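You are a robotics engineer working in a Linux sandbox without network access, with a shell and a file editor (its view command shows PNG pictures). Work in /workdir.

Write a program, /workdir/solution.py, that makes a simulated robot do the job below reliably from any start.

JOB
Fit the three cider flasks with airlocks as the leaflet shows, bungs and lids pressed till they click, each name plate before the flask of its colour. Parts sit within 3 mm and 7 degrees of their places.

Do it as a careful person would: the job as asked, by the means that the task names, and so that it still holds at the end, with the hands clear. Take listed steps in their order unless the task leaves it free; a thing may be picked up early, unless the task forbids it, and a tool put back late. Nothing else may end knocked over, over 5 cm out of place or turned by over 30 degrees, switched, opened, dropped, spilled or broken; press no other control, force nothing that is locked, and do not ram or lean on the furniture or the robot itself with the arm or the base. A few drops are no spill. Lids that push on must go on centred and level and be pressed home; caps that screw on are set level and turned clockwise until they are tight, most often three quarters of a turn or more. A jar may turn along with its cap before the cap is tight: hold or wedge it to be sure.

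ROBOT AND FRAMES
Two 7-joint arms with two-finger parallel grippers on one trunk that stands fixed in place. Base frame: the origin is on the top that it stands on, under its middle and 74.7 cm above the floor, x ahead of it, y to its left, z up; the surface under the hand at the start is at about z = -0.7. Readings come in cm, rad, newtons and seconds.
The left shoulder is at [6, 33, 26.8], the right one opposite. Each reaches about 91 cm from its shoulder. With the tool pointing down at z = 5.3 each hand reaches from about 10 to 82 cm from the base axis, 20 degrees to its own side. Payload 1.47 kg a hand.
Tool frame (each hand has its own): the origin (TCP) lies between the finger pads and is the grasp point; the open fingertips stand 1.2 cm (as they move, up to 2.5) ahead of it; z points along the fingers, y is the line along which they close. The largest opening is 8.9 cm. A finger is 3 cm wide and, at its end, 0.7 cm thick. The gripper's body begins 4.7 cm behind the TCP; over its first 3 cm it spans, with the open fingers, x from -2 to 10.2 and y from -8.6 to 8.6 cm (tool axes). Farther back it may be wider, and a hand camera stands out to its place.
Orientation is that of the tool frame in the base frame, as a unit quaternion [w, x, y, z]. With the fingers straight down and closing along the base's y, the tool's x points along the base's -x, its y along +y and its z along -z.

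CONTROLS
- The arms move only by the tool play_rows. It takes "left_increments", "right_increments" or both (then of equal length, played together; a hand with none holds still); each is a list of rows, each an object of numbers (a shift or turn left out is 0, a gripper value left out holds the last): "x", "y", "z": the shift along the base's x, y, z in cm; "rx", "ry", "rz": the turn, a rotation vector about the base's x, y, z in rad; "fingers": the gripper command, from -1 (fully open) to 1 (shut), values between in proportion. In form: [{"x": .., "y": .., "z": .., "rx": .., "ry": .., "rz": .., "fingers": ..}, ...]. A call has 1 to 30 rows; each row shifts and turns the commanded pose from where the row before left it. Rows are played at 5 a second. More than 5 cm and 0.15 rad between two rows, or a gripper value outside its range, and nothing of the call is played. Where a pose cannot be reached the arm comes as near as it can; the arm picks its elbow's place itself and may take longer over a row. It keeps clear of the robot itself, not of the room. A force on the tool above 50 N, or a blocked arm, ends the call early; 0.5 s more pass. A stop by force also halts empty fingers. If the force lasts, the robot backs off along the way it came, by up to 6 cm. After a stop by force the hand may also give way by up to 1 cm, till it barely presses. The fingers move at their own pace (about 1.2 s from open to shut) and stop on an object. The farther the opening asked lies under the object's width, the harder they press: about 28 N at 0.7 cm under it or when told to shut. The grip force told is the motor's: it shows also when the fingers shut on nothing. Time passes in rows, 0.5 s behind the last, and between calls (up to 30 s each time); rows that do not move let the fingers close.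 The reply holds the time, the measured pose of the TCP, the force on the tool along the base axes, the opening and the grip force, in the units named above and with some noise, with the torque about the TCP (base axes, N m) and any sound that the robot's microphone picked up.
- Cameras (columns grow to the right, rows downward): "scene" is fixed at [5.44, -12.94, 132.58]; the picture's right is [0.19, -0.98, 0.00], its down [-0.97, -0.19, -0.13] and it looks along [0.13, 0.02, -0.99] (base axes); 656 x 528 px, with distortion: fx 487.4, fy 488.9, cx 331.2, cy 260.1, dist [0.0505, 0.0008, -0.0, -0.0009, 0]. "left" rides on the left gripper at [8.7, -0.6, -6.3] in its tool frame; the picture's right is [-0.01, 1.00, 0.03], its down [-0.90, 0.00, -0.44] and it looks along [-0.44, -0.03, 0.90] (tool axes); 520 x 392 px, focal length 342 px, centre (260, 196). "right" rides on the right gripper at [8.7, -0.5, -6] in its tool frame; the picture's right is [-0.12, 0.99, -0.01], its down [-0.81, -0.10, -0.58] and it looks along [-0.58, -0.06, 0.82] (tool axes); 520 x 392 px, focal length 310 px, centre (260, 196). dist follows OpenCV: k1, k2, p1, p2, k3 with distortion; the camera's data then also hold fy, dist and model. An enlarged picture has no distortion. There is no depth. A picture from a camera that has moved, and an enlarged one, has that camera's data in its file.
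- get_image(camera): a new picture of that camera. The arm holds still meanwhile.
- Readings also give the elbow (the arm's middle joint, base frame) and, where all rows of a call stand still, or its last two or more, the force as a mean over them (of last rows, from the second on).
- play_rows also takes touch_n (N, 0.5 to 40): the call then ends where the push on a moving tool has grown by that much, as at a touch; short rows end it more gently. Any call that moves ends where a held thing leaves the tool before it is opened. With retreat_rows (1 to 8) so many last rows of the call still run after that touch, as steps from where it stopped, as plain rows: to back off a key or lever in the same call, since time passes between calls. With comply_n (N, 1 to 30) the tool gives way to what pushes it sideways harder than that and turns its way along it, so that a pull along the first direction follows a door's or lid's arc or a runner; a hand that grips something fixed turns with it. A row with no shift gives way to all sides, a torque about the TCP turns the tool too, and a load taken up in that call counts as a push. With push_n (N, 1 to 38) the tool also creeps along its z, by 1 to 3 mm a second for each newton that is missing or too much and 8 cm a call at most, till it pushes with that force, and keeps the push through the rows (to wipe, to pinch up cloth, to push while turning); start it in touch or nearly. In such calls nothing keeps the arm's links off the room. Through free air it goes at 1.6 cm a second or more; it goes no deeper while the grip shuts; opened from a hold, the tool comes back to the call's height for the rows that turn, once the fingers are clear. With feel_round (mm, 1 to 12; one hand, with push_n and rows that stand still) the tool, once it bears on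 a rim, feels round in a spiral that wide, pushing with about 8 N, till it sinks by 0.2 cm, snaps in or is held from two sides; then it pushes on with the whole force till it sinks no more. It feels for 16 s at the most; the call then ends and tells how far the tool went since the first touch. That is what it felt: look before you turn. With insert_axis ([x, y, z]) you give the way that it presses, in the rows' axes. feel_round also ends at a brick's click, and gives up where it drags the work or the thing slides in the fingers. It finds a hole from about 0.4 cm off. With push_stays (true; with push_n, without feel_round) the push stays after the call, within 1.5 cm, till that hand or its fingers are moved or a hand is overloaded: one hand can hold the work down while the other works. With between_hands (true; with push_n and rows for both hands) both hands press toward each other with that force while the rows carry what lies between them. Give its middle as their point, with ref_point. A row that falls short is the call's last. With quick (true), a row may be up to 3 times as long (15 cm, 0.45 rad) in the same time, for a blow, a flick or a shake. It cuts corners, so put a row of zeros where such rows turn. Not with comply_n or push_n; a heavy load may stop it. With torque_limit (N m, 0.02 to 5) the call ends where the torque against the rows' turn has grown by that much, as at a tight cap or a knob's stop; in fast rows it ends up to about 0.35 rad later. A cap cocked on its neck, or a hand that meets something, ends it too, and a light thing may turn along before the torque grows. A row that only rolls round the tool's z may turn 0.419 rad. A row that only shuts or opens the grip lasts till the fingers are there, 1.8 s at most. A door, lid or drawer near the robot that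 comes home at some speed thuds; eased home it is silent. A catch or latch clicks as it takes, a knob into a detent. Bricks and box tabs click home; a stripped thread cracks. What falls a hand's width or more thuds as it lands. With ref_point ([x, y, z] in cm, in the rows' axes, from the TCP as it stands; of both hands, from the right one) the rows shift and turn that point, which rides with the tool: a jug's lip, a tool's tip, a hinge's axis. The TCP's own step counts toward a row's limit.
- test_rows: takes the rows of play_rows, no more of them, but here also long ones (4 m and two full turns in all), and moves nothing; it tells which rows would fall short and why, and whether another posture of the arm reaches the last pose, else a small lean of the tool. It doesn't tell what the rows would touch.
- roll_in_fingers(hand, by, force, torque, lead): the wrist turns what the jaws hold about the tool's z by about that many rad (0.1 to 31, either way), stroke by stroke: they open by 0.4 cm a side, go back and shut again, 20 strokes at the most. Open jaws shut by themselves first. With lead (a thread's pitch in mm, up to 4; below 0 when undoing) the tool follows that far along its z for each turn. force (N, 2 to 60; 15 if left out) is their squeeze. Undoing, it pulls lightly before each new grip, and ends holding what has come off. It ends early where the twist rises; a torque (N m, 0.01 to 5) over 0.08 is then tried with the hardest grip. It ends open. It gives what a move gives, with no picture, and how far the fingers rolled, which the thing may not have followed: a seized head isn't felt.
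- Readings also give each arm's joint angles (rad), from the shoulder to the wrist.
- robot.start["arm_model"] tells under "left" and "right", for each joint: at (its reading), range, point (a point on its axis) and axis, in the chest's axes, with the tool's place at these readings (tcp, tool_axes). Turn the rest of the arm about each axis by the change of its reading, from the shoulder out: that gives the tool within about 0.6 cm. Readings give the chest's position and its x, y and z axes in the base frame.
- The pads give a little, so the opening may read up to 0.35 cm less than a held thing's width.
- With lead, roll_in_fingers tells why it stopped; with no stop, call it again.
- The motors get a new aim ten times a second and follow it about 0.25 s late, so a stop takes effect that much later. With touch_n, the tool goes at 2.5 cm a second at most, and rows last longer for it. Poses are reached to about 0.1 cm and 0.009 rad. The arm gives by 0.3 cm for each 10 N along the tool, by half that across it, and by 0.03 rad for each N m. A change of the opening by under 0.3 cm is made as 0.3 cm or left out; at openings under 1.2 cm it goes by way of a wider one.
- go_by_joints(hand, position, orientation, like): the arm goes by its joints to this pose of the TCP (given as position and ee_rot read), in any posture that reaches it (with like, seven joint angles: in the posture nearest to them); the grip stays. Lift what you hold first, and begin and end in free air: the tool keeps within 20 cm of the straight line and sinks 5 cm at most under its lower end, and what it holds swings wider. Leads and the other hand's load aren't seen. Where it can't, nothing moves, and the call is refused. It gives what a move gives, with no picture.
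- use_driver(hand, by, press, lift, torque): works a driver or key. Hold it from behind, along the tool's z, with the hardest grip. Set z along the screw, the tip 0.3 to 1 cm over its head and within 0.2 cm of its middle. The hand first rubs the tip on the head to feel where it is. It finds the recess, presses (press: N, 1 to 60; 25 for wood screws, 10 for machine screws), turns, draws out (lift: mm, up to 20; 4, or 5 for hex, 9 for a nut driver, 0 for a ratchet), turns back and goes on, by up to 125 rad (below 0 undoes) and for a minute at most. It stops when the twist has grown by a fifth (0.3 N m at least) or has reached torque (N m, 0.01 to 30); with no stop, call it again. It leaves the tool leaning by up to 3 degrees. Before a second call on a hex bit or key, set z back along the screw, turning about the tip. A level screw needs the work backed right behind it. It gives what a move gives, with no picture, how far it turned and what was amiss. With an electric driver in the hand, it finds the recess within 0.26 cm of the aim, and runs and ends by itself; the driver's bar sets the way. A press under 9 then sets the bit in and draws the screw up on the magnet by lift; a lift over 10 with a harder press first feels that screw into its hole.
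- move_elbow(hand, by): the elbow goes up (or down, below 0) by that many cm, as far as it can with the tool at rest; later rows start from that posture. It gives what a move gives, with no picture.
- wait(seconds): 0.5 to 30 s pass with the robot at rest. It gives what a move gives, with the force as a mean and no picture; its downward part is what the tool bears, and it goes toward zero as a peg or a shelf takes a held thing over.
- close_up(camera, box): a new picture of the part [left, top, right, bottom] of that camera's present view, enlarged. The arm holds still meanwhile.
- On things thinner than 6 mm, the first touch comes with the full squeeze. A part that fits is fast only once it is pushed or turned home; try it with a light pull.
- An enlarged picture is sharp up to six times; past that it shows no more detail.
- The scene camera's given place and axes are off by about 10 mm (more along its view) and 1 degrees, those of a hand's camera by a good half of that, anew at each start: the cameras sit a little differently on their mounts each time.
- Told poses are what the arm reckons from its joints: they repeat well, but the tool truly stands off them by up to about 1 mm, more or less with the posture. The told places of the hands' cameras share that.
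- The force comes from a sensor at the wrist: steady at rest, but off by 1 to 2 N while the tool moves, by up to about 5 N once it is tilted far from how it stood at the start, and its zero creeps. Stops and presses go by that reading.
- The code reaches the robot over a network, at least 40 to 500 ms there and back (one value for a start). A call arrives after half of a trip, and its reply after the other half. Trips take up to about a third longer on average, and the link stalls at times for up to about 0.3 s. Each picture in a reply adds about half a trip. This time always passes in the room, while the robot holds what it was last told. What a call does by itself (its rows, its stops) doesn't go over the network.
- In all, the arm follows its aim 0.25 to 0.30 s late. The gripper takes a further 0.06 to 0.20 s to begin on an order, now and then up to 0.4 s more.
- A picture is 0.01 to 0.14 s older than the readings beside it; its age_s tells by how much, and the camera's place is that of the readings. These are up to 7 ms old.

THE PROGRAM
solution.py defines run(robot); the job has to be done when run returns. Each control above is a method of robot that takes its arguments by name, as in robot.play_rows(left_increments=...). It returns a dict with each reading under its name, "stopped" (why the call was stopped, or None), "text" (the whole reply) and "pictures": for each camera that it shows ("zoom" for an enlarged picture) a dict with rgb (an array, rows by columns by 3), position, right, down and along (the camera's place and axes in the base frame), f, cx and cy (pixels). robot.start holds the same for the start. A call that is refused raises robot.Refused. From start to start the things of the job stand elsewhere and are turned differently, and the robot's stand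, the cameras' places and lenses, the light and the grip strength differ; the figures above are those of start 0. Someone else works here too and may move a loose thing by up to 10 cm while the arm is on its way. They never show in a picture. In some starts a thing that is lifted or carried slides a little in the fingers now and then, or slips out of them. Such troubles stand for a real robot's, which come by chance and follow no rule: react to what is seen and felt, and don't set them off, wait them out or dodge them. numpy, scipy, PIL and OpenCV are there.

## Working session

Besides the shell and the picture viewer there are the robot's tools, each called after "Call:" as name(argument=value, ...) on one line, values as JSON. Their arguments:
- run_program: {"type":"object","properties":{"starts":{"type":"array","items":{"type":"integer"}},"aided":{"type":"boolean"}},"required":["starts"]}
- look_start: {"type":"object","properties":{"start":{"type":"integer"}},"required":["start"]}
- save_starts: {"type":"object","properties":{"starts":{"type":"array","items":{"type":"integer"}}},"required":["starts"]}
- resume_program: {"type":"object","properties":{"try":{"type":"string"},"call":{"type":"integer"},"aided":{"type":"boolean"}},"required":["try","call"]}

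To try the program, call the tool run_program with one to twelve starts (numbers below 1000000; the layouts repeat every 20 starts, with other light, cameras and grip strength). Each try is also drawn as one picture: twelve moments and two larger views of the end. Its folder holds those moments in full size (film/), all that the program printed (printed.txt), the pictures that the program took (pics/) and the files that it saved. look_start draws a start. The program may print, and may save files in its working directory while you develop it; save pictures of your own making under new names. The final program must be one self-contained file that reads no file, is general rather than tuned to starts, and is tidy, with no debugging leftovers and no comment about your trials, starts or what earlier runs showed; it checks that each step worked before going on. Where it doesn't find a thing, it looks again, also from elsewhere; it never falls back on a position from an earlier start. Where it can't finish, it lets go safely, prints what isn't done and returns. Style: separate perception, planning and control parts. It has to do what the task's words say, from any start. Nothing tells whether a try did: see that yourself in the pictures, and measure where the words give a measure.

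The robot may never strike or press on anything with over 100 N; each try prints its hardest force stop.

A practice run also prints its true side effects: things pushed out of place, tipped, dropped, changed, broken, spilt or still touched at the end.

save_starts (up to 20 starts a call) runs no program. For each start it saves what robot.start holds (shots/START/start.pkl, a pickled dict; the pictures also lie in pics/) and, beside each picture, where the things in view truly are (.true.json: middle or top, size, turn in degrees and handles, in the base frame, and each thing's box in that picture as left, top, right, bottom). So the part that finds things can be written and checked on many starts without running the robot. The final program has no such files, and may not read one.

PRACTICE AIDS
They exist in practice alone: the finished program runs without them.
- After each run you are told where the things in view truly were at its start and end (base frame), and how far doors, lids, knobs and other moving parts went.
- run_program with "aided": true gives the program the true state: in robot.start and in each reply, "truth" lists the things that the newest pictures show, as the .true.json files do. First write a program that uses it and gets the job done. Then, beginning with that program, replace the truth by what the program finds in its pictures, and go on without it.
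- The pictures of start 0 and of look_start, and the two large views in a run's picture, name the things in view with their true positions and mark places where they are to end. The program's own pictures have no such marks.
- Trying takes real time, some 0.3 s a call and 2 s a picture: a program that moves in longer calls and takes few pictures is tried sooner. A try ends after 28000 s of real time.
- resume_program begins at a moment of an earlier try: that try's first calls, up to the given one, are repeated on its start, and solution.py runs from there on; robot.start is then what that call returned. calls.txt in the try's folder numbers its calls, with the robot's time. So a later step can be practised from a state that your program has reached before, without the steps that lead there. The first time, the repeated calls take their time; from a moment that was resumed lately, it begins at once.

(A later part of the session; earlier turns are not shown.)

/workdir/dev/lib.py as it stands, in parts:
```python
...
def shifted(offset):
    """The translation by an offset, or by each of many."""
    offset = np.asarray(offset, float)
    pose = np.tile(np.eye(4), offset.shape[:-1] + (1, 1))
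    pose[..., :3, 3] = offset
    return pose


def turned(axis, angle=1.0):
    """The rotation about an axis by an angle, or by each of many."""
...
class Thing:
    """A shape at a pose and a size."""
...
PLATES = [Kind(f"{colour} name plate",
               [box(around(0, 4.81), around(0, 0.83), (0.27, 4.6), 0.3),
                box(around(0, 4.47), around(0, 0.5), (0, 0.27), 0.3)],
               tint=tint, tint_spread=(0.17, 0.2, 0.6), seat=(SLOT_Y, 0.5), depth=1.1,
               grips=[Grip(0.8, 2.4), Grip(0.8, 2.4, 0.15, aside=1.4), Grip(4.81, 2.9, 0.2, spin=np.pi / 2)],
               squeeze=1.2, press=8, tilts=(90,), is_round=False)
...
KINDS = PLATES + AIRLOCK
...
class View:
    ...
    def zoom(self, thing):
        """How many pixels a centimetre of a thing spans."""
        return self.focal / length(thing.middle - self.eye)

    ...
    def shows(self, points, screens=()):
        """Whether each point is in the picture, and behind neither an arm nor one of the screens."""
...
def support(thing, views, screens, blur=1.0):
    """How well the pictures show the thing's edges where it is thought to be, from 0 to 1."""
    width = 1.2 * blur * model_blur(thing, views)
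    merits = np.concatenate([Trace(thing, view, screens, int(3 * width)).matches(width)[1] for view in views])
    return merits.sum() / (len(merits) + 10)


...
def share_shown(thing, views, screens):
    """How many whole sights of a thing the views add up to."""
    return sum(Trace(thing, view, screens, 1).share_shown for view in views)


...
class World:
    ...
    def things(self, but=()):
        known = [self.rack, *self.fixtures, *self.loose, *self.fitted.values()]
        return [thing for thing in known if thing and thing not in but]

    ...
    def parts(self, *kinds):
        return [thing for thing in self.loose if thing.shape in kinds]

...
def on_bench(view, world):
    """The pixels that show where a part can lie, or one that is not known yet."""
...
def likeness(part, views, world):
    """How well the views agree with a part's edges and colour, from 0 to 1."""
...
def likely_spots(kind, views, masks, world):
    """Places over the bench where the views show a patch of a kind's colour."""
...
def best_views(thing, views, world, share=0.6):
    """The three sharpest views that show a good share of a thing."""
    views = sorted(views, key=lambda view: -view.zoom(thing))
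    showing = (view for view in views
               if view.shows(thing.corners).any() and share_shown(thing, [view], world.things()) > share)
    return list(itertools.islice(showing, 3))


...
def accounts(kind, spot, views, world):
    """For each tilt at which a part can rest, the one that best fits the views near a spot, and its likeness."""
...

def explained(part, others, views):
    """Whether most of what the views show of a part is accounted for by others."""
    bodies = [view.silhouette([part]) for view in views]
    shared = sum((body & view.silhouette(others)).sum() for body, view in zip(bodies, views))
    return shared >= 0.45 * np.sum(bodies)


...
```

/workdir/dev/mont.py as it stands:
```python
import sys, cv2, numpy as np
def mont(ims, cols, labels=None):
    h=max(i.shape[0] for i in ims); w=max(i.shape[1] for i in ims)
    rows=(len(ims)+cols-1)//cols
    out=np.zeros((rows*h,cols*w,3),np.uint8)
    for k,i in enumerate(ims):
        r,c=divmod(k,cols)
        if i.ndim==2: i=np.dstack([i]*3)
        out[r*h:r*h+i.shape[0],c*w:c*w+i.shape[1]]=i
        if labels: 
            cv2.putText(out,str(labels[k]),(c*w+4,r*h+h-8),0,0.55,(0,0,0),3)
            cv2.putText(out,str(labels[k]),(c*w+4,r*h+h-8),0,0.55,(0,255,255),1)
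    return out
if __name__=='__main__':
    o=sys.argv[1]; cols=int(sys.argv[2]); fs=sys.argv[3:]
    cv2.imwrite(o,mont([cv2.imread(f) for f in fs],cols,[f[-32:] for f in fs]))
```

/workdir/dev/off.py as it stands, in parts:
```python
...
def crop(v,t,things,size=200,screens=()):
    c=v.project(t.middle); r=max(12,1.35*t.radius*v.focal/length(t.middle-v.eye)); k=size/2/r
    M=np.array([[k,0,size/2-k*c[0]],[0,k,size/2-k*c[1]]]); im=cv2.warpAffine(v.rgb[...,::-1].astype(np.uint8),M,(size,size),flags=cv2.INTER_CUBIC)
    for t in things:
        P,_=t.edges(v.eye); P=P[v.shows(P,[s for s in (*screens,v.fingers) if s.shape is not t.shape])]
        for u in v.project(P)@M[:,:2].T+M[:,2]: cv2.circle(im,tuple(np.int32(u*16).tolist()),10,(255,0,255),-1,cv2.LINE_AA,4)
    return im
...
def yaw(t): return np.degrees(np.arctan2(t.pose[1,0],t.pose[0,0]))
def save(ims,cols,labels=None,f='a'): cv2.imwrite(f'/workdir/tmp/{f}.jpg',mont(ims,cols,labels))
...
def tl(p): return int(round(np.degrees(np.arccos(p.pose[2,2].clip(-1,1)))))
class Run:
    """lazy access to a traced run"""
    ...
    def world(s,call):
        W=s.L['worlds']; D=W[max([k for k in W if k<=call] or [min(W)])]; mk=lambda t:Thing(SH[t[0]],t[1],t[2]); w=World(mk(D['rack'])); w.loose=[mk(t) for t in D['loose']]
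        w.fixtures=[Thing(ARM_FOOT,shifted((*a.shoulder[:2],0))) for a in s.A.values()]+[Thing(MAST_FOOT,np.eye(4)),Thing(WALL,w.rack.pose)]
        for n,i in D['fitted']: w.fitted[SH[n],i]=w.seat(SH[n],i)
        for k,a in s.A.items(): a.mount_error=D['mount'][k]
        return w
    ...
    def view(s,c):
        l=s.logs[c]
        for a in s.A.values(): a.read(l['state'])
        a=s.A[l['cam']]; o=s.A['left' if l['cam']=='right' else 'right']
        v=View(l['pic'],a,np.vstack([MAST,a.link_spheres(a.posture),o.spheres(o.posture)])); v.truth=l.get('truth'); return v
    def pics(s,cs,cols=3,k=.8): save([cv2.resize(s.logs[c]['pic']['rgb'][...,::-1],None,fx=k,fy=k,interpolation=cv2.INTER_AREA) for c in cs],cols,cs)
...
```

```bash
cd /workdir; sed -n 300,600p src/40_control.py
```

```text
        is_gone = part not in self.world.loose or length(seen.corners - expected.corners).max() > 1.2
        if is_gone or seen.pose[:3, 2] @ expected.pose[:3, 2] < 0.97:
            raise Setback(f"the {self.kind.name} does not lie as it was seen")
        return seen.pose

    def take(self):
        """Comes down on the part, with a last look just before the fingers pass it, and grips it."""
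        driver, arm, part = self.driver, self.arm, self.transfer.part
        driver.back_out(arm)
        driver.set_fingers(arm, self.width + PICK_PLAY)
        driver.enter(self.origin)
        planned = self.part_at(self.origin)
        pose = self.look_at_part(planned)
        self.origin = self.origin.moved(pose @ inverse(planned.pose))
        if not self.has_room(self.origin, PICK_PLAY):
            raise Setback(f"the fingers have no room beside the {self.kind.name}")
        poses = np.array(straight_line(self.origin.look, self.origin.above, 0.5))
        driver.reach(arm, poses[part.distance(carried(poses, fingertip(arm.opening) * Z)) > 0.8][-1], gently=True)
        if not has_stayed(part, driver.look(arm), self.world):
            self.world.lose(part)
            raise Setback(f"the {self.kind.name} has been moved")
        driver.arrive(arm, self.origin.above, gently=True)
        driver.reach(arm, self.origin.goal, gently=True)
        self.world.loose.remove(part)
        self.grip(replace(part, pose=pose))

    def grip(self, part):
        """Closes the fingers on a part, which centres it between them."""
        driver, arm = self.driver, self.arm
        driver.set_fingers(arm, self.width - self.kind.squeeze)
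        if not (arm.is_gripping and -0.8 < arm.opening - self.width < 0.45):
            self.world.lose(part)
            driver.set_fingers(arm, self.width + PICK_PLAY)
            raise Setback(f"the fingers have not closed on the {self.kind.name}")
        in_hand = inverse(arm.tool) @ part.pose
        arm.load = replace(part, pose=shifted(-replace(part, pose=in_hand).middle * Y) @ in_hand)

    def corrected(self, planned, view, held, at_rack):
        """A visit, corrected by where a view shows the held part and, if it goes there, the rack."""
        self.arm.load = replace(held, pose=inverse(view.tool) @ held.pose)
        offset = rack_offset(view, self.world, held) if at_rack else np.eye(4)
        goal = offset @ self.part_at(planned).pose @ inverse(self.arm.load.pose)
        visit = planned.moved(goal @ inverse(planned.goal))
        visit.above = shifted(planned.above[:3, 3] - planned.goal[:3, 3]) @ goal
        if at_rack and not self.has_room(visit, PLACE_PLAY):
            raise Setback(f"the {self.kind.name} sits too far askew in the fingers")
        return visit

    def line_up(self, planned, at_rack):
        """Brings the held part over its place, as the camera sees both. Returns the corrected visit."""
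        driver, arm = self.driver, self.arm
        driver.reach(arm, planned.above, gently=not at_rack)
        for _ in range(3):
            view = driver.look(arm)
            held = find_held(replace(arm.load, pose=view.tool @ arm.load.pose), view)
            visit = self.corrected(planned, view, held, at_rack)
            shift, turn = difference(arm.tool, visit.above)
            driver.move(arm, visit.above, 1.0)
            if length(shift) < 0.4 and length(turn) < 0.05:
                break
        return visit

    def square_up(self, planned):
        """Stands a plate that is held by its faces on the board and grips it anew. Returns the corrected visit.

        The camera sees it edge-on, and can't tell how it has swung on the way.
        """
        driver, arm, seat = self.driver, self.arm, self.transfer.seat
        stand = planned.moved(shifted(self.kind.depth * seat.scale * Z - BEFORE_SLOT * seat.pose[:3, 1]))
        driver.reach(arm, stand.above)
        arm.way_back.append(arm.tool)
        driver.sink(arm, stand.goal, TOUCH)
        self.let_go()
        driver.move(arm, stand.goal, 1.0)
        self.grip(self.part_at(stand))
        view = driver.look(arm)
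        return self.corrected(planned, view, find_standing(self.part_at(stand), view, self.world), at_rack=True)

    def let_go(self):
        self.arm.load = None
        self.driver.set_fingers(self.arm, max(self.width, self.arm.opening) + PLACE_PLAY)

    def set_down(self, planned):
        """Rests the part on the bench, or in the place from which it was taken."""
        driver, arm = self.driver, self.arm
        driver.enter(planned)
        visit = self.line_up(planned, at_rack=False)
        arm.way_back.append(arm.tool)
        for _ in range(3):
            if driver.sink(arm, visit.goal, TOUCH) < SEATING_PLAY:
                break
        self.let_go()
        self.world.loose.append(self.part_at(planned))

    def lower(self, goal):
        """Lowers the held part, harder if it catches on a rim. Returns how far above its place it stops."""
        driver, arm = self.driver, self.arm
        driver.ease(arm, shifted((self.kind.depth + 0.4) * Z) @ goal)
        height = driver.sink(arm, goal, TOUCH)
        return height if height < SEATING_PLAY else driver.sink(arm, goal, 2 * TOUCH)

    def insert(self, planned):
        """Puts the held part into its place, feeling round for it if need be. Returns whether it is in."""
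        driver, arm, kind = self.driver, self.arm, self.kind
        goal = self.line_up(planned, at_rack=True).goal
        arm.way_back.append(arm.tool)
        if kind.let_go:
            if is_clear := driver.ease(arm, goal):
                driver.centre(arm, goal)
            return is_clear
        height = self.lower(goal)
        if not SEATING_PLAY < height < kind.depth + SEATING_PLAY:
            return height < SEATING_PLAY
        driver.play(arm, [{}] * 10, push_n=min(kind.press + 2, HELD_PRESS), feel_round=5, insert_axis=[0, 0, -1])
        return arm.tool[2, 3] - goal[2, 3] < max(SEATING_PLAY, 0.4 * kind.depth)

    def insert_edge_on(self, planned):
        """The same for a plate that is held by its faces, which is tried at several places along its slot.

        If it stops half way in, it has swung in the fingers.
        """
        driver, arm, seat = self.driver, self.arm, self.transfer.seat
        visit, depth = self.square_up(planned), self.kind.depth * seat.scale
        for along in (0.0, 0.3, -0.3, 0.6, -0.6):
            goal = shifted(along * seat.pose[:3, 0]) @ visit.goal
            over = shifted((depth + 0.7) * Z) @ goal
            driver.move(arm, at_level(arm.tool, over[2, 3]))
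            arm.way_back[-1] = shifted(Z) @ over
            driver.move(arm, over, 0.5)
            height = self.lower(goal)
            if height < depth - 0.25:
                break
        return height < SEATING_PLAY

    def press_home(self):
        """Presses on the part's closed top with the fingertips."""
        driver, arm, part = self.driver, self.arm, self.transfer.seat
        opening, tool = 1.5, arm.tool
        corner = -PAD_WIDTH / 2 * np.clip(tool[2, 0] / 0.2, -1, 1)
        tip = carried(tool, (corner, 0, fingertip(opening)))
        tip[2] = Thing(finger_shape(opening), tool).corners[:, 2].min()
        touching = shifted(part.to_world(self.kind.height * Z) - tip) @ tool
        driver.arrive(arm, at_level(tool, touching[2, 3] + 1.2))
        arm.way_back[2:] = [arm.tool]
        driver.set_fingers(arm, opening)
        if arm.is_gripping:
            self.let_go()
            raise Setback(f"the {self.kind.name} stands too high to be pressed")
        driver.arrive(arm, shifted(1.2 * Z) @ touching)
        arm.way_back.append(arm.tool)
        driver.sink(arm, touching, self.kind.press)

    def check_seated(self):
        """Looks whether the part is in its seat; if not, it counts as loose or lost again."""
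        seat = self.transfer.seat
        self.driver.back_out(self.arm, keep=1)
        found = find_seated(seat, self.driver.look(self.arm), self.world)
        if not found:
            self.world.lose(seat)
            raise Setback(f"the {self.kind.name} is not where it was left")
        is_set_anew = bool(length(self.transfer.part.middle - seat.middle) < 1)
        is_off = length(found.middle - seat.middle) > (SEEN_PLAY if self.kind.press else CENTRE_PLAYS[is_set_anew])
        if self.kind.clicks or is_off or found.pose[2, 2] < np.cos(SEEN_TILT):
            self.world.loose.append(found)
            raise Setback(f"the {self.kind.name} is not home")

    def seat(self):
        """Puts the part into its seat, and makes sure that it is home: by its click if it has one."""
        def has_clicked():
            return self.kind.clicks and driver.clicks > clicks

        driver, arm, place = self.driver, self.arm, self.transfer.place
        driver.enter(place)
        clicks = driver.clicks
        insert = self.insert_edge_on if self.width < EDGE_ON_WIDTH else self.insert
        for _ in range(3):
            driver.back_out(arm, keep=1)
            if insert(place) or has_clicked():
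                break
        else:
            raise Setback(f"the {self.kind.name} does not go into its place")
        if not (self.kind.let_go or has_clicked()):
            driver.sink(arm, arm.tool, min(self.kind.press, HELD_PRESS))
        self.let_go()
        if self.kind.clicks and not has_clicked():
            with suppress(Setback):
                self.press_home()
        if not has_clicked():
            self.check_seated()


# ======================================================================================
# Control: the job
# ======================================================================================

FLASK_ORDER = (1, 0, 2)  # the middle flask is the hardest to get at once the others are fitted
ATTEMPTS = 6


class Job:
    """Works through the leaflet's steps."""

    def __init__(self, robot):
        self.world = World()
        self.driver = Driver(robot, self.world)
        self.scout = Scout(self.driver)

    def attempt(self, kind, flask):
        """Makes one transfer towards filling a seat. Returns False if there is none to be made."""
        world, driver = self.world, self.driver
        if len(world.losses) > self.scout.losses_searched or not world.parts(kind):
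            self.scout.search([])
        transfer = next_transfer(world, driver.arms, world.seat(kind, flask))
        if not transfer:
            for part in world.parts(kind):  # they may have been mistaken, and are looked for anew
                world.lose(part)
            return False
        fitter = Fitter(driver, transfer)
        try:
            fitter.take()
            if transfer.seat:
                fitter.seat()
                world.fitted[kind, flask] = transfer.seat
                fitter.arm.shunned.clear()
            else:
                fitter.set_down(transfer.place)
            driver.back_out(fitter.arm)
        except Setback as setback:
            print(f"Setback: {setback}.")
            fitter.arm.shunned.append(fitter.arm.posture)
            self.recover(fitter)
        return True

    def recover(self, fitter):
        """Puts back what is still held, and lifts the hand clear."""
        for _ in range(3):
            with suppress(Setback):
                if fitter.arm.load:
                    fitter.set_down(fitter.origin)
                self.driver.back_out(fitter.arm)
                return
        raise Setback(f"the {fitter.arm.side} hand can't be got clear")

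    def fill(self, kind, flask):
        for _ in range(ATTEMPTS):
            if (kind, flask) in self.world.fitted or not self.attempt(kind, flask):
                break

    def work(self):
        """Goes round the flasks twice in each step, as a seat may be easier to fill once other parts are gone."""
        plates = self.scout.survey()
        for flask in 2 * FLASK_ORDER:
            self.fill(plates[flask], flask)
        for step, kind in enumerate(AIRLOCK):
            for flask in 2 * FLASK_ORDER:
                if step == 0 or (AIRLOCK[step - 1], flask) in self.world.fitted:
                    self.fill(kind, flask)

    def withdraw(self):
        for arm in self.driver.arms:
            with suppress(Setback):
                self.driver.park(arm)

    def report(self):
        undone = []
        for flask, where in enumerate(("left", "middle", "right")):
            for name, kinds in [("name plate", PLATES)] + [(kind.name, [kind]) for kind in AIRLOCK]:
                if not any((kind, flask) in self.world.fitted for kind in kinds):
                    undone.append(f"the {name} of the {where} flask")
        print("Not done: " + ", ".join(undone) + "." if undone else "All three flasks are fitted.")


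def run(robot):
    job = Job(robot)
    try:
        job.work()
    except Setback as setback:
        print(f"Giving up: {setback}.")
    job.withdraw()
    job.report()
```

```bash
cd /workdir; cat dev/off.py; cat dev/x_dev.py dev/trace_dev.py dev/rec.py; cat dev/tr.sh
```

```text
import sys,pickle,time,glob,re; sys.path.insert(0,'/workdir/dev')
from lib import *
import lib
from mont import mont
np.set_printoptions(suppress=True,precision=2,linewidth=170)
def load(run,sel=None):
    L=pickle.load(open(run+'/log.pkl','rb')); A={s:Arm(s,L['start']) for s in('left','right')}; V=[]; T={}
    for i,l in enumerate(L['log']):
        if sel is not None and i not in sel: continue
        for a in A.values(): a.read(l['state'])
        a=A[l['cam']]; o=A['left' if l['cam']=='right' else 'right']
        v=View(l['pic'],a,np.vstack([MAST,a.link_spheres(a.posture),o.spheres(o.posture)])); v.tag=l['tag']; v.truth=l.get('truth'); v.state=l['state']; V.append(v)
        for t in l.get('truth') or []: T[t['name'],tuple(np.round(t['centre'][:2]))]=t
    return A,V,list(T.values())
def draw(v,things,screens=(),k=1,mask=False):
    im=cv2.resize(v.rgb[...,::-1].astype(np.uint8),None,fx=k,fy=k,interpolation=cv2.INTER_CUBIC if k>1 else cv2.INTER_AREA)
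    if mask: cv2.drawContours(im,cv2.findContours(cv2.resize(np.uint8(np.isfinite(v.robot_distance)),None,fx=k,fy=k),1,1)[0],-1,(255,255,0),1)
    for t in things:
        if t is None: continue
        if not any(s.spacing for s in t.shape.solids): P=t.to_world(np.linspace((-100,0,0),(100,0,0),200))
        else: P,_=t.edges(v.eye)
        P=P[v.shows(P,[s for s in screens if s is not t])]
        for u in (v.project(P)+.5)*k-.5: cv2.circle(im,tuple(np.int32(u*16).tolist()),12 if k>1 else 8,(255,0,255),-1,cv2.LINE_AA,4)
    return im
def crop(v,t,things,size=200,screens=()):
    c=v.project(t.middle); r=max(12,1.35*t.radius*v.focal/length(t.middle-v.eye)); k=size/2/r
    M=np.array([[k,0,size/2-k*c[0]],[0,k,size/2-k*c[1]]]); im=cv2.warpAffine(v.rgb[...,::-1].astype(np.uint8),M,(size,size),flags=cv2.INTER_CUBIC)
    for t in things:
        P,_=t.edges(v.eye); P=P[v.shows(P,[s for s in (*screens,v.fingers) if s.shape is not t.shape])]
        for u in v.project(P)@M[:,:2].T+M[:,2]: cv2.circle(im,tuple(np.int32(u*16).tolist()),10,(255,0,255),-1,cv2.LINE_AA,4)
    return im
def err(a): s,t=difference(np.eye(4),a.mount_error); return np.r_[s,np.degrees(t)]
def yaw(t): return np.degrees(np.arctan2(t.pose[1,0],t.pose[0,0]))
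def save(ims,cols,labels=None,f='a'): cv2.imwrite(f'/workdir/tmp/{f}.jpg',mont(ims,cols,labels))
NAMES={'airlock cup':CUP,'airlock bell':BELL,'rubber bung':BUNG,'airlock lid':LID,'red name plate':PLATES[0],'yellow name plate':PLATES[1],'green name plate':PLATES[2],'slotted block':BLOCK,'airlock rest':REST}
SCALES={0:1.065,1:.923,2:.981,3:.959,4:1.013,5:1.032,6:.933,7:.928,8:.959,9:1.076,10:.928,11:1.004,12:.946,13:1.047,14:1.0,15:1.043,16:1.0,17:.975,18:.969,19:1.004}
def true_things(T,s):
    out=[]
    for t in T:
        if t['name'] in NAMES and t['tilt']<3:
            out.append(Thing(NAMES[t['name']],shifted((*t['centre'][:2],t['foot_top_z'][0]))@turned(Z,np.radians(t['yaw'])),s))
    return out
def surveys(): return sorted(glob.glob('/workdir/runs/01[234]_*'),key=lambda r:int(r.split('start')[-1])%20)
def thing_of(t,s,table):
    n=t['name']; Y_=turned(Z,np.radians(t['yaw']))
    if n=='leaflet': return Thing(LEAFLET,shifted((*t['centre'][:2],table))@Y_@shifted((0,-t['size'][1]/2,0)),t['size'][0]/43)
    sh=NAMES[n]
    return Thing(sh,shifted(t['centre'])@Y_@turned(X,np.radians(t['tilt']))@shifted(-s*sh.middle),s)
def true_world(n,run=None):
    A,V,T=load(run or surveys()[n]); P,s,E=pickle.load(open('/workdir/data/racks.pkl','rb'))[n]
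    for k in A: A[k].mount_error=E[k]
    w=World(Thing(RACK,P,s)); w.fixtures=[Thing(WALL,P),Thing(MAST_FOOT,np.eye(4))]+[Thing(ARM_FOOT,shifted((*a.shoulder[:2],0))) for a in A.values()]
    dz=w.table-np.median([t['foot_top_z'][0] for t in T if 'plate' not in t['name']])
    for t in T:
        th=thing_of(t,s,w.table-dz); th.pose=shifted(dz*Z)@th.pose; w.loose.append(th)
    return w,A,V
def tilt(g): return int(round(np.degrees(np.arccos(np.clip(-g.pose[2,2],-1,1))*(1 if g.pose[2,0]<0 else -1))))
SH={s.name:s for s in (RACK,BLOCK,REST,LEAFLET,ARM_FOOT,WALL,*KINDS)}
def full_world(n):
    """true world, completed by found furniture and the found direction of lying cups"""
    w,A,V=true_world(n)
    for name,P,s in pickle.load(open(f'/workdir/data/found{n}.pkl','rb')):
        t=Thing(SH[name],P,s)
        if t.shape not in KINDS and w.missing(t.shape) and (n,t.shape)!=(14,REST): w.loose.append(t)
        for p in w.parts(CUP):
            if t.shape is CUP and not is_upright(p) and length(p.middle-t.middle)<1.5 and p.pose[:3,2]@P[:3,2]<0: p.pose=shifted(p.middle)@turned(Z,np.pi)@shifted(-p.middle)@p.pose
    for a in A.values(): a.parking=parking(w,a)
    return w,A,V
SH[MAST_FOOT.name]=MAST_FOOT
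def replay(run,call):
    """world as last dumped before a call, the arms, and the views by call number"""
    run=glob.glob(f'/workdir/runs/{run}*')[0]; L=pickle.load(open(run+'/log.pkl','rb')); A,V,_=load(run); W=L['worlds']; D=W[max([k for k in W if k<=call] or [min(W)])]
    mk=lambda t:Thing(SH[t[0]],t[1],t[2]); w=World(mk(D['rack'])); w.loose=[mk(t) for t in D['loose']]
    w.fixtures=[Thing(ARM_FOOT,shifted((*a.shoulder[:2],0))) for a in A.values()]+[Thing(MAST_FOOT,np.eye(4)),Thing(WALL,w.rack.pose)]
    for n,i in D['fitted']: w.fitted[SH[n],i]=w.seat(SH[n],i)
    st=[c[2] for c in L['calls'][:call] if 'left_position' in c[2]][-1]
    for k,a in A.items(): a.mount_error=D['mount'][k]; a.parking=parking(w,a); a.read(st)
    return w,A,{int(v.tag[1:]):v for v in V},L
def calls(L,a,b):
    for i in range(a,b+1):
        n,k,r=L['calls'][i-1]
        if n=='get_image' or isinstance(r,str): print(i,n,r if isinstance(r,str) else ''); continue
        h=k.get('hand') or ('left' if 'left_increments' in k else 'right'); rows=k.get(h+'_increments',[])
        print(i,n[:4],h[0],len(rows),np.array([sum(x.get(c,0) for x in rows) for c in 'xyz']),{a:b for a,b in k.items() if a in('touch_n','push_n')},'t',r['t'],r[h+'_position'],'F',r[h+'_force'],'w',r[h+'_gripper_width'],r[h+'_gripper_force'],(r['stopped'] or '')[:90],r.get('heard',''))
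def tl(p): return int(round(np.degrees(np.arccos(p.pose[2,2].clip(-1,1)))))
class Run:
    """lazy access to a traced run"""
    def __init__(s,run):
        s.dir=glob.glob(f'/workdir/runs/{run}*')[0]; s.L=L=pickle.load(open(s.dir+'/log.pkl','rb')); s.txt=open(s.dir+'/printed.txt').read()
        s.A={k:Arm(k,L['start']) for k in('left','right')}; s.logs={int(l['tag'][1:]):l for l in L['log']}
    def world(s,call):
        W=s.L['worlds']; D=W[max([k for k in W if k<=call] or [min(W)])]; mk=lambda t:Thing(SH[t[0]],t[1],t[2]); w=World(mk(D['rack'])); w.loose=[mk(t) for t in D['loose']]
        w.fixtures=[Thing(ARM_FOOT,shifted((*a.shoulder[:2],0))) for a in s.A.values()]+[Thing(MAST_FOOT,np.eye(4)),Thing(WALL,w.rack.pose)]
        for n,i in D['fitted']: w.fitted[SH[n],i]=w.seat(SH[n],i)
        for k,a in s.A.items(): a.mount_error=D['mount'][k]
        return w
    def arms(s,call):
        w=s.world(call); st=[c[2] for c in s.L['calls'][:call] if 'left_position' in c[2]][-1]
        for a in s.A.values(): a.parking=parking(w,a); a.read(st)
        return list(s.A.values())
    def view(s,c):
        l=s.logs[c]
        for a in s.A.values(): a.read(l['state'])
        a=s.A[l['cam']]; o=s.A['left' if l['cam']=='right' else 'right']
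        v=View(l['pic'],a,np.vstack([MAST,a.link_spheres(a.posture),o.spheres(o.posture)])); v.truth=l.get('truth'); return v
    def pics(s,cs,cols=3,k=.8): save([cv2.resize(s.logs[c]['pic']['rgb'][...,::-1],None,fx=k,fy=k,interpolation=cv2.INTER_AREA) for c in cs],cols,cs)
    def lines(s,name): return [(int(m[1]),SH[m[2]],np.array(m[3].split(),float),int(m[4])) for m in re.finditer(rf'^ *(\d+) +\d+ {name} (.*?)@\[(.*?)\]/(\d+)',s.txt,re.M)]
_run = run
def run(robot):
    import sys; sys.path.insert(0,'/workdir/dev')
    from rec import Rec, watchdog
    import trace_dev
    watchdog(2700); robot=Rec(robot); trace_dev.install(globals(),robot)
    try: _run(robot)
    finally: robot.save()
"""prints what the program does; G = the program's globals"""
import numpy as np, time, functools, pickle
def install(G,robot):
    np.set_printoptions(suppress=True,precision=2,linewidth=200)
    Thing,Visit,diff=G['Thing'],G['Visit'],G['difference']
    def fmt(x):
        if isinstance(x,Thing): return f'{x.shape.name}@{x.middle}/{np.degrees(np.arccos(np.clip(x.pose[2,2],-1,1))):.0f}'
        if isinstance(x,G['Arm']): return x.side[0]
        if isinstance(x,Visit): return f'goal{x.goal[:3,3]}'
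        if isinstance(x,G['Transfer']): return f"{x.pick.arm.side} {fmt(x.part)} w{x.grasp.width:.1f} tilt {np.degrees(np.arccos(-x.pick.goal[2,2].clip(-1,1))):.0f}->{np.degrees(np.arccos(-x.place.goal[2,2].clip(-1,1))):.0f} seat {bool(x.seat)}"
        if isinstance(x,G['Shape']): return x.name
        if isinstance(x,np.ndarray): return str(x[:3,3] if x.shape==(4,4) else x)
        if isinstance(x,float): return f'{x:.2f}'
        if isinstance(x,dict): return '{'+', '.join(f'{fmt(k)}:{fmt(v)}' for k,v in x.items())+'}'
        if isinstance(x,(list,tuple)): return '['+' '.join(filter(None,map(fmt,x)))+']'
        return str(x) if isinstance(x,(bool,int,str,np.bool_,type(None))) else ''
    def stamp(): return f'{len(robot.calls):4d} {robot.last["t"]:4.0f}'
    def wrap(owner,name,show=None):
        f=owner[name] if isinstance(owner,dict) else getattr(owner,name)
        def g(*a,**k):
            t=time.process_time(); r=f(*a,**k); t=time.process_time()-t
            print(stamp(),name,show(r,*a,**k) if show else fmt(r),f'({t:.0f}s)' if t>2 else '',flush=True); return r
        owner.__setitem__(name,g) if isinstance(owner,dict) else setattr(owner,name,g)
    def truth(th):
        T=robot.log[-1].get('truth') or []
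        T=[t for t in T if t['name'].endswith(th.shape.name)]
        if not T: return ''
        t=min(T,key=lambda t:np.linalg.norm(t['centre']-th.middle)); return f" err{th.middle-t['centre']}/{t['tilt']}"
    def dump(w,arms):
        s=lambda t:(t.shape.name,t.pose,t.scale)
        robot.worlds[len(robot.calls)]=dict(rack=s(w.rack),loose=[s(t) for t in w.loose],fitted=[(k.name,i) for k,i in w.fitted],mount={a.side:a.mount_error for a in arms})
    robot.worlds={}
    wrap(G,'find_rack'); wrap(G,'match_plates'); wrap(G,'calibrate',lambda r,l,V,s,**k:f'{r.pose[:3,3]} {r.scale:.3f} {G["support"](r,V,s):.2f}')
    wrap(G,'take_stock',lambda r,w,V:f'views {len(V)} missing {[(s.name,w.missing(s)) for s in G["KINDS"]+G["FURNITURE"] if w.missing(s)]} doubt {fmt(r)}')
    wrap(G,'next_transfer',lambda r,w,arms,seat:(dump(w,arms),f'======== {fmt(r)}')[1])
    wrap(G,'follow_up',lambda r,w,v,p:f'{fmt(p)}{truth(p)} share {G["share_shown"](p,[v],w.screens()):.2f} like {G["likeness"](p,[v],w):.2f} losses {len(w.losses)}')
    wrap(G,'find_held',lambda r,p,v:f'moved {(r.middle-p.middle)@v.tool[:3,:3]} {np.degrees(np.linalg.norm(diff(p.pose,r.pose)[1])):.1f}deg{truth(r)}')
    wrap(G,'find_standing',lambda r,p,v,w:f'moved {(r.middle-p.middle)@p.pose[:3,:3]}{truth(r)}')
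    wrap(G,'rack_offset',lambda r,v,w,s:f'{G["carried"](r,s.middle)-s.middle}')
    wrap(G,'find_seated',lambda r,s,v,w:f'{r and r.middle-s.middle}{r and fmt(r).split("]")[1]}{r and truth(r)}')
    wrap(G['Scout'],'look_at',lambda r,s,t,*a:f'{t} {[(v.arm.side,v.eye) for v in r]}')
    wrap(G['Driver'],'sink',lambda r,d,a,g,f:f'{f} -> {r:.2f} side {(a.tool-g)[:2,3]} clicks {d.clicks}')
    wrap(G['Driver'],'set_fingers',lambda r,d,a,o:f'{o:.2f} -> {a.opening:.2f} {robot.last[a.side+"_gripper_force"]}')
    wrap(G['Driver'],'centre',lambda r,d,a,g:f'{G["carried"](a.tool,a.load.middle)-G["carried"](g,a.load.middle)}')
    for n in ('insert','insert_edge_on','press_home'): wrap(G['Fitter'],n,lambda r,f,*a:f'{fmt(r)} clicks {f.driver.clicks}')
    wrap(G,'has_stayed',lambda r,p,v,w:f'{r}')
    if robot.resumed and robot.resumed['world']:
        D=robot.resumed['world']; SH={s.name:s for s in [G['RACK']]+G['FURNITURE']+G['KINDS']}; mk=lambda t:Thing(SH[t[0]],t[1],t[2])
        def survey(s):
            w=s.world; w.rack=mk(D['rack']); w.loose=[mk(t) for t in D['loose']]
            w.fixtures=[Thing(G['ARM_FOOT'],G['shifted'](a.shoulder*(1,1,0))) for a in s.arms]+[Thing(G['MAST_FOOT'],np.eye(4)),Thing(G['WALL'],w.rack.pose)]
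            for n,i in D['fitted']: w.fitted[SH[n],i]=w.seat(SH[n],i)
            for a in s.arms: a.mount_error=D['mount'][a.side]; a.parking=G['parking'](w,a)
            return G['PLATES']
        G['Scout'].survey=survey; fill=G['Job'].fill
        G['Job'].fill=lambda j,*a:fill(j,*a) if len(j.world.fitted)<len(D['fitted'])+robot.resumed['more'] else None
import pickle, time, numpy as np, cv2
def watchdog(sec):
    import signal, faulthandler
    def h(*a): raise KeyboardInterrupt('watchdog')
    try: signal.signal(signal.SIGALRM,h); signal.alarm(int(sec))
    except ValueError: pass
    faulthandler.dump_traceback_later(sec+60,exit=True,file=open('watchdog.txt','w'))
class Rec:
    """records every call and reply"""
    def __init__(s,r):
        s.r=r; s.start=r.start; s.Refused=r.Refused; s.calls=[]; s.last=r.start; s.log=[]; s.wall=0; s.t0=time.time(); s.resumed=None
        if r.start.get('t',1)>0.5:
            s.resumed=R=pickle.load(open('/workdir/tmp/resume.pkl','rb')); s.calls=[('old',{},'')]*R['call']
            s.start={**R['start'],**s.wait(seconds=0.5)}; s.start['pictures']={c:s.get_image(camera=c)['pictures'][c] for c in('left','right')}
    def __getattr__(s,n):
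        def f(**k):
            t=time.time()
            try: r=getattr(s.r,n)(**k)
            except s.Refused as e:
                print('  # refused',n,e); s.calls.append((n,k,str(e))); raise
            finally: s.wall+=time.time()-t
            s.calls.append((n,k,r))
            if 'left_position' in r: s.last=r
            if n=='go_by_joints':
                q=np.array(r[k['hand']+'_joint angles'])
                if abs(q-k['like']).max()>0.12 or r['stopped']: print('  # joints off',len(s.calls),k['hand'],np.round(k['like'],2),q.round(2),r['stopped'])
            if n=='play_rows' and r['stopped'] and 'as was asked' not in r['stopped']: print('  # stop',len(s.calls),r['stopped'][:150])
            if r.get('heard'): print('  # heard',len(s.calls),r['heard'])
            for p in (r.get('pictures') or {}).values():
                s.log.append(dict(cam=k['camera'],tag=f'c{len(s.calls)}',pic=p,state={a:b for a,b in s.last.items() if a not in('pictures','text')},truth=r.get('truth')))
            return r
        return f
    def save(s):
        print(f'  # calls {len(s.calls)} pics {len(s.log)} sim {s.last["t"]:.0f} robot wall {s.wall:.0f} own {time.time()-s.t0-s.wall:.0f}')
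        pickle.dump(dict(start=s.start,log=s.log,calls=s.calls,worlds=s.__dict__.get('worlds')),open('log.pkl','wb'))
#!/bin/bash
# dev/tr.sh RUN [from-call] [to-call]: compact trace
grep -v "has_stayed True\|joints off\|take_stock views.*doubt \[\] *$\|set_fingers.* 0.[012] *$\|insert True\|# heard.*snap" /workdir/runs/$1*/printed.txt | awk -v a=${2:-0} -v b=${3:-99999} '{ if ($1 ~ /^[0-9]+$/) c=$1; if (c>=a && c<=b) print }' | sed 's/ q\[.*//; s/ losses.*//; s/  */ /g; s/\[(.*array.*//; s/ clicks / c/; s/share /s/; s/like /l/; s/next_transfer ====//; s/ name plate//g; s/\[ /[/g; s/ \]/]/g; s/ side.*\]//; s/; the commanded.*//' | cut -c1-170
```

```bash
cd /workdir/dev; ./tr.sh 042_start132 0 75 | cut -c1-260; ls ../runs/042_start132 ../runs/042_start132/* | head -40
```

```text
 4 8 calibrate [30.08 -26.13 -2.83] 0.984 0.68 
 4 8 find_rack rack@[30.08 -26.13 5.88]/0 (2s)
 7 15 look_at [30.08 -26.13 5.88] 
 9 17 look_at [30.08 -26.13 5.88] 
 11 21 look_at [30.08 -26.13 5.88] 
 13 25 look_at [30.08 -26.13 5.88] 
 18 33 look_at [30.08 -26.13 5.88] 
 21 38 look_at [30.08 -26.13 5.88] 
 23 41 look_at [30.08 -26.13 5.88] 
 25 45 look_at [30.08 -26.13 5.88] 
 25 45 calibrate [30.66 -25.3 -0.55] 0.947 0.69 
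 25 45 match_plates [red yellow green] 
 25 45 take_stock views 10 missing [('red', 1), ('yellow', 1)] doubt [yellow@[22.42 -55.5 2.23]/0 red@[28.68 -59.51 2.23]/0 yellow@[28.52 -42.86 1.34]/90] (48s)
 27 78 look_at [22.42 -55.5 2.23] 
 27 78 take_stock views 11 missing [('red', 1), ('yellow', 1)] doubt [yellow@[39.71 -39.86 2.23]/0 yellow@[28.52 -42.86 1.34]/90] (7s)
 29 89 look_at [39.71 -39.86 2.23] 
 29 89 take_stock views 12 missing [('red', 1), ('yellow', 1)] doubt [yellow@[39.71 -39.86 2.23]/0 yellow@[28.52 -42.86 1.34]/90] (7s)
 32 101 look_at [11.52 -97.13 0.45] 
 32 101 take_stock views 13 missing [('red', 1), ('yellow', 1)] doubt [yellow@[39.71 -39.86 2.23]/0 yellow@[28.52 -42.86 1.34]/90] (7s)
 35 112 look_at [39.71 -39.86 2.23] 
 35 112 take_stock views 14 missing [('red', 1)] doubt [yellow@[39.05 -40.55 2.23]/0 yellow@[28.52 -42.86 1.34]/90] (7s)
 38 125 look_at [61.13 49.03 0.45] 
 41 132 look_at [89.63 -79.86 0.45] 
 44 138 look_at [-16.98 31.76 0.45] 
 47 145 look_at [51.35 28.43 0.45] 
 49 148 look_at [57.62 9.34 0.45] 
 53 157 look_at [40.81 -90.65 0.45] 
 56 164 look_at [49.62 36.24 0.45] 
 59 168 look_at [55.46 19.1 0.45] 
 64 181 look_at [-11.37 6.37 0.45] 
 69 193 look_at [71.93 0.21 0.45] 
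../runs/042_start132/calls.txt
../runs/042_start132/film.png
../runs/042_start132/log.pkl
../runs/042_start132/printed.txt
../runs/042_start132/solution.py
../runs/042_start132/watchdog.txt

../runs/042_start132:
calls.txt
film
film.png
log.pkl
pics
printed.txt
solution.py
watchdog.txt

../runs/042_start132/film:
00_0s.png
01_41s.png
02_129s.png
03_164s.png
04_236s.png
05_325s.png
06_450s.png
07_622s.png
08_852s.png
09_994s.png
10_1163s.png
11_1306s.png

../runs/042_start132/pics:
000_left.json
000_left.png
000_right.json
000_right.png
000_scene.json
000_scene.png
002_left.json
002_left.png
```

```bash
cd /workdir/dev; cat > t1.py <<'E'
from off import *
R=Run('042_start132')
cs=sorted(R.logs); print(cs[:30])
k=min(R.L['worlds']); w=R.world(k); print(k)
for t in w.loose: print(t.shape.name,t.middle,yaw(t),tl(t))
T={}
for c in cs[:25]:
    for t in R.logs[c]['truth'] or []: T[t['name'],tuple(np.round(t['centre'][:2]))]=(c,t)
for k,(c,t) in T.items(): print(c,t)
R.pics([25,27,29,35],2,1)
E
python t1.py; grep -n "moved\|someone" ../runs/042_start132/printed.txt | head -5
```

```text
[2, 4, 7, 9, 11, 13, 18, 21, 23, 25, 27, 29, 32, 35, 38, 41, 44, 47, 49, 53, 56, 59, 64, 69, 84, 86, 101, 110, 114, 117]
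79
leaflet [59.44 20.46 12.7 ] -78.61859365097745 0
cup [49.81 -7.59  3.27] 0.0 0
cup [41.38 -7.64  3.27] 0.0 0
lid [45.69 11.2   0.74] 0.0 0
bell [12.24  2.18  1.27] 0.0 0
bung [ 62.39 -30.61   1.  ] 0.0 0
bell [ 46.28 -37.04   1.27] 0.0 0
lid [ 46.08 -52.94   0.74] 0.0 0
bung [38.13 10.57  1.  ] 0.0 0
lid [ 42.09 -70.95   0.74] 0.0 0
cup [32.34 17.13  3.27] 0.0 0
bell [25.51 24.89  1.27] 0.0 0
green name plate [ 16.2  -51.58   2.34] -28.000436533070598 0
bung [55.18 -8.44  1.  ] 0.0 0
slotted block [ 22.74 -55.55   0.45] -32.58957583768359 0
airlock rest [25.15  7.81  1.08] 118.20514557486133 0
yellow name plate [ 22.32 -55.49   2.34] 148.03216560731605 0
84 {'name': 'airlock cup', 'centre': [41.4, -7.6, 3.3], 'size': [4.0, 4.0, 7.4], 'yaw': 140.0, 'tilt': 0, 'foot_top_z': [-0.4, 7.0]}
84 {'name': 'airlock bell', 'centre': [25.7, 24.8, 1.3], 'size': [2.4, 2.4, 3.4], 'yaw': 147.0, 'tilt': 0, 'foot_top_z': [-0.4, 3.0]}
84 {'name': 'red name plate', 'centre': [28.7, -59.4, 2.4], 'size': [4.5, 0.8, 4.4], 'yaw': 147.0, 'tilt': 0, 'foot_top_z': [0.2, 4.5]}
84 {'name': 'airlock cup', 'centre': [49.8, -7.6, 3.3], 'size': [4.0, 4.0, 7.4], 'yaw': 55.0, 'tilt': 0, 'foot_top_z': [-0.4, 7.0]}
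84 {'name': 'airlock bell', 'centre': [12.3, 2.2, 1.3], 'size': [2.4, 2.4, 3.4], 'yaw': 76.0, 'tilt': 0, 'foot_top_z': [-0.4, 3.0]}
84 {'name': 'yellow name plate', 'centre': [22.5, -55.4, 2.4], 'size': [4.5, 0.8, 4.4], 'yaw': -33.0, 'tilt': 0, 'foot_top_z': [0.2, 4.5]}
84 {'name': 'airlock cup', 'centre': [32.6, 17.1, 3.3], 'size': [4.0, 4.0, 7.4], 'yaw': -34.0, 'tilt': 0, 'foot_top_z': [-0.4, 7.0]}
84 {'name': 'airlock bell', 'centre': [46.3, -37.0, 1.3], 'size': [2.4, 2.4, 3.4], 'yaw': -133.0, 'tilt': 0, 'foot_top_z': [-0.4, 3.0]}
84 {'name': 'green name plate', 'centre': [16.3, -51.4, 2.4], 'size': [4.5, 0.8, 4.4], 'yaw': -33.0, 'tilt': 0, 'foot_top_z': [0.2, 4.5]}
84 {'name': 'rubber bung', 'centre': [55.2, -8.4, 1.0], 'size': [4.0, 3.8, 2.8], 'yaw': -17.0, 'tilt': 0, 'foot_top_z': [-0.4, 2.5]}
84 {'name': 'airlock lid', 'centre': [45.8, 11.1, 0.8], 'size': [4.7, 4.7, 2.3], 'yaw': 86.0, 'tilt': 0, 'foot_top_z': [-0.4, 1.9]}
84 {'name': 'rubber bung', 'centre': [62.4, -30.6, 1.0], 'size': [4.0, 3.8, 2.8], 'yaw': 47.0, 'tilt': 0, 'foot_top_z': [-0.4, 2.5]}
84 {'name': 'airlock lid', 'centre': [46.1, -52.9, 0.8], 'size': [4.7, 4.7, 2.3], 'yaw': 116.0, 'tilt': 0, 'foot_top_z': [-0.4, 1.9]}
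84 {'name': 'rubber bung', 'centre': [38.2, 10.5, 1.0], 'size': [4.0, 3.8, 2.8], 'yaw': -127.0, 'tilt': 0, 'foot_top_z': [-0.4, 2.5]}
69 {'name': 'airlock lid', 'centre': [42.1, -70.8, 0.8], 'size': [4.7, 4.7, 2.3], 'yaw': 10.0, 'tilt': 0, 'foot_top_z': [-0.4, 1.9]}
11 {'name': 'airlock rest', 'centre': [25.2, 7.8, 0.9], 'size': [17.8, 5.3, 2.7], 'yaw': -62.0, 'tilt': 0, 'foot_top_z': [-0.4, 2.3]}
84 {'name': 'slotted block', 'centre': [22.5, -55.4, 0.4], 'size': [20.6, 4.9, 1.5], 'yaw': -33.0, 'tilt': 0, 'foot_top_z': [-0.4, 1.1]}
69 {'name': 'leaflet', 'centre': [59.6, 20.5, 12.5], 'size': [40.7, 18.7, 25.7], 'yaw': -79.0, 'tilt': 0, 'foot_top_z': [-0.4, 25.3]}
58: 101  262 find_standing moved [0.12 0.25 0.  ] err[-0.25 -0.12 -0.05]/0 
108:  # refused go_by_joints it found no way there; nothing moved
110:  # refused go_by_joints it found no way there; nothing moved
114: 200  447 find_standing moved [0.03 0.24 0.  ] err[ 0.2   0.11 -0.05]/0 
163: 295  632 find_held moved [ 0.03 -0.08  0.04] 0.1deg err[ 0.02 -0.02 -0.07]/0 
```

View /workdir/tmp/a.jpg

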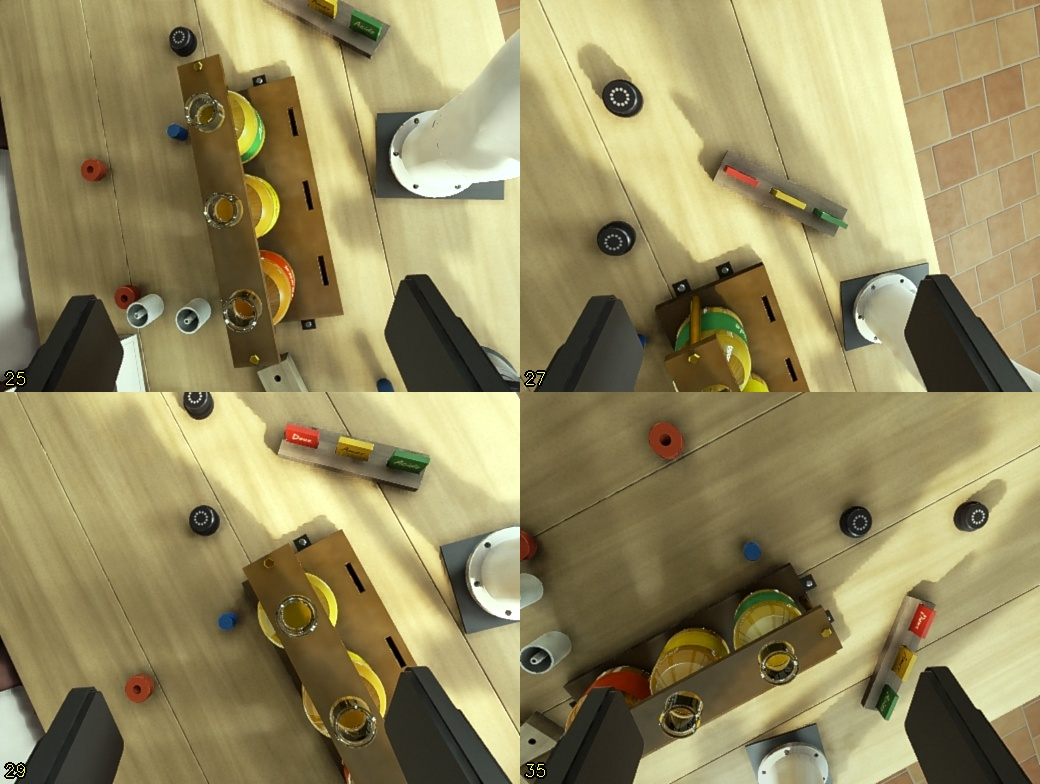

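```bash
cd /workdir/dev; cat > t1.py <<'E'
from off import *
R=Run('042_start132')
w=R.world(79)
w.loose=[t for t in w.loose if t.shape is not PLATES[1]]
V=[R.view(c) for c in [2,4,7,9,11,13,18,21,23,25,27,29,32,35]]
masks=[on_bench(v,w) for v in V]
ims=[]
for kind,sp in ((PLATES[0],np.array([28.7,-59.4,2.4])),(PLATES[1],np.array([22.5,-55.4,2.4]))):
    S=likely_spots(kind,V,masks,w); print(kind.name,np.array(S))
    for p,l in accounts(kind,sp,V,w): print(p.middle,yaw(p),tl(p),l)
    t=Thing(kind,shifted(sp)@turned(Z,np.radians(-33))@shifted(-w.rack.scale*kind.middle),w.rack.scale)
    print([(V.index(v),v.zoom(t)) for v in best_views(t,V,w)])
    for i,v in enumerate(V):
        if v.shows(t.corners).any(): 
            print(i,v.zoom(t),share_shown(t,[v],w.things()),support(t,[v],w.things()),likeness(t,[v],w))
            ims.append(crop(v,t,[t]))
    print('explained',explained(t,w.parts(*KINDS),best_views(t,V,w,0.4)))
save(ims,7)
E
python t1.py
```

```text
red name plate [[ 28.5  -60.     2.32]]
[(10, np.float64(7.2209138751197015)), (11, np.float64(6.29161999473293)), (13, np.float64(5.764153784706698))]
1 3.867060778357768 0.6617647058823529 0.5196647292144034 0.44869689052954015
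3 5.859895663258629 0.4264705882352941 0.48495139921208985 0.3668856824070068
4 5.117198652477672 0.6212121212121212 0.48520186493331957 0.3932157242005362
7 4.981065640548277 0.5833333333333334 0.49596085579412785 0.35399342434278863
8 3.787068707124998 0.6212121212121212 0.5020849164867942 0.4005657412963713
10 7.2209138751197015 0.6119402985074627 0.3446683084262609 0.3103077131950684
11 6.29161999473293 0.6212121212121212 0.4813115824155462 0.4112614112529389
13 5.764153784706698 0.6212121212121212 0.49522446359516675 0.3777347824179783
explained False
yellow name plate [[ 28.5  -42.     2.32]
 [ 27.   -34.     2.32]
 [ 24.5  -22.     2.32]
 [ 22.   -56.5    2.32]
 [ 24.   -11.     2.32]
 [ 41.   -41.     2.32]
 [ 43.   -32.     2.32]
 [ 33.    -6.5    2.32]
 [ 37.   -17.     2.32]
 [ 31.5    3.5    2.32]
 [ 52.5  -11.     2.32]
 [ 27.5   11.5    2.32]]
[(10, np.float64(6.950137514926484)), (11, np.float64(6.3394910319927025)), (3, np.float64(5.775226240512015))]
1 3.844513953538912 0.6212121212121212 0.4558674271750192 0.32629699131833567
2 6.607256436908221 0.30303030303030304 0.37953866577204604 0.27850381136728775
3 5.775226240512015 0.6119402985074627 0.4479190204738942 0.312336821132471
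4 5.361532280339085 0.6119402985074627 0.38656683195407304 0.2598893737841887
6 7.257649738442606 0.16666666666666666 0.38439159653740473 0.33222881232189083
7 4.915861463763061 0.6029411764705882 0.4497318228948155 0.28732602345258995
8 3.9478643671420084 0.6212121212121212 0.3931078330463958 0.26916075895662267
9 5.577100444576222 0.13636363636363635 0.34414372903595875 0.22864338798325778
10 6.950137514926484 0.6119402985074627 0.44745601602790575 0.41736797008371995
11 6.3394910319927025 0.6716417910447762 0.49286374133055816 0.36102749313296334
13 5.602263733769824 0.42424242424242425 0.31714394438136834 0.18751157857105696
explained False
```

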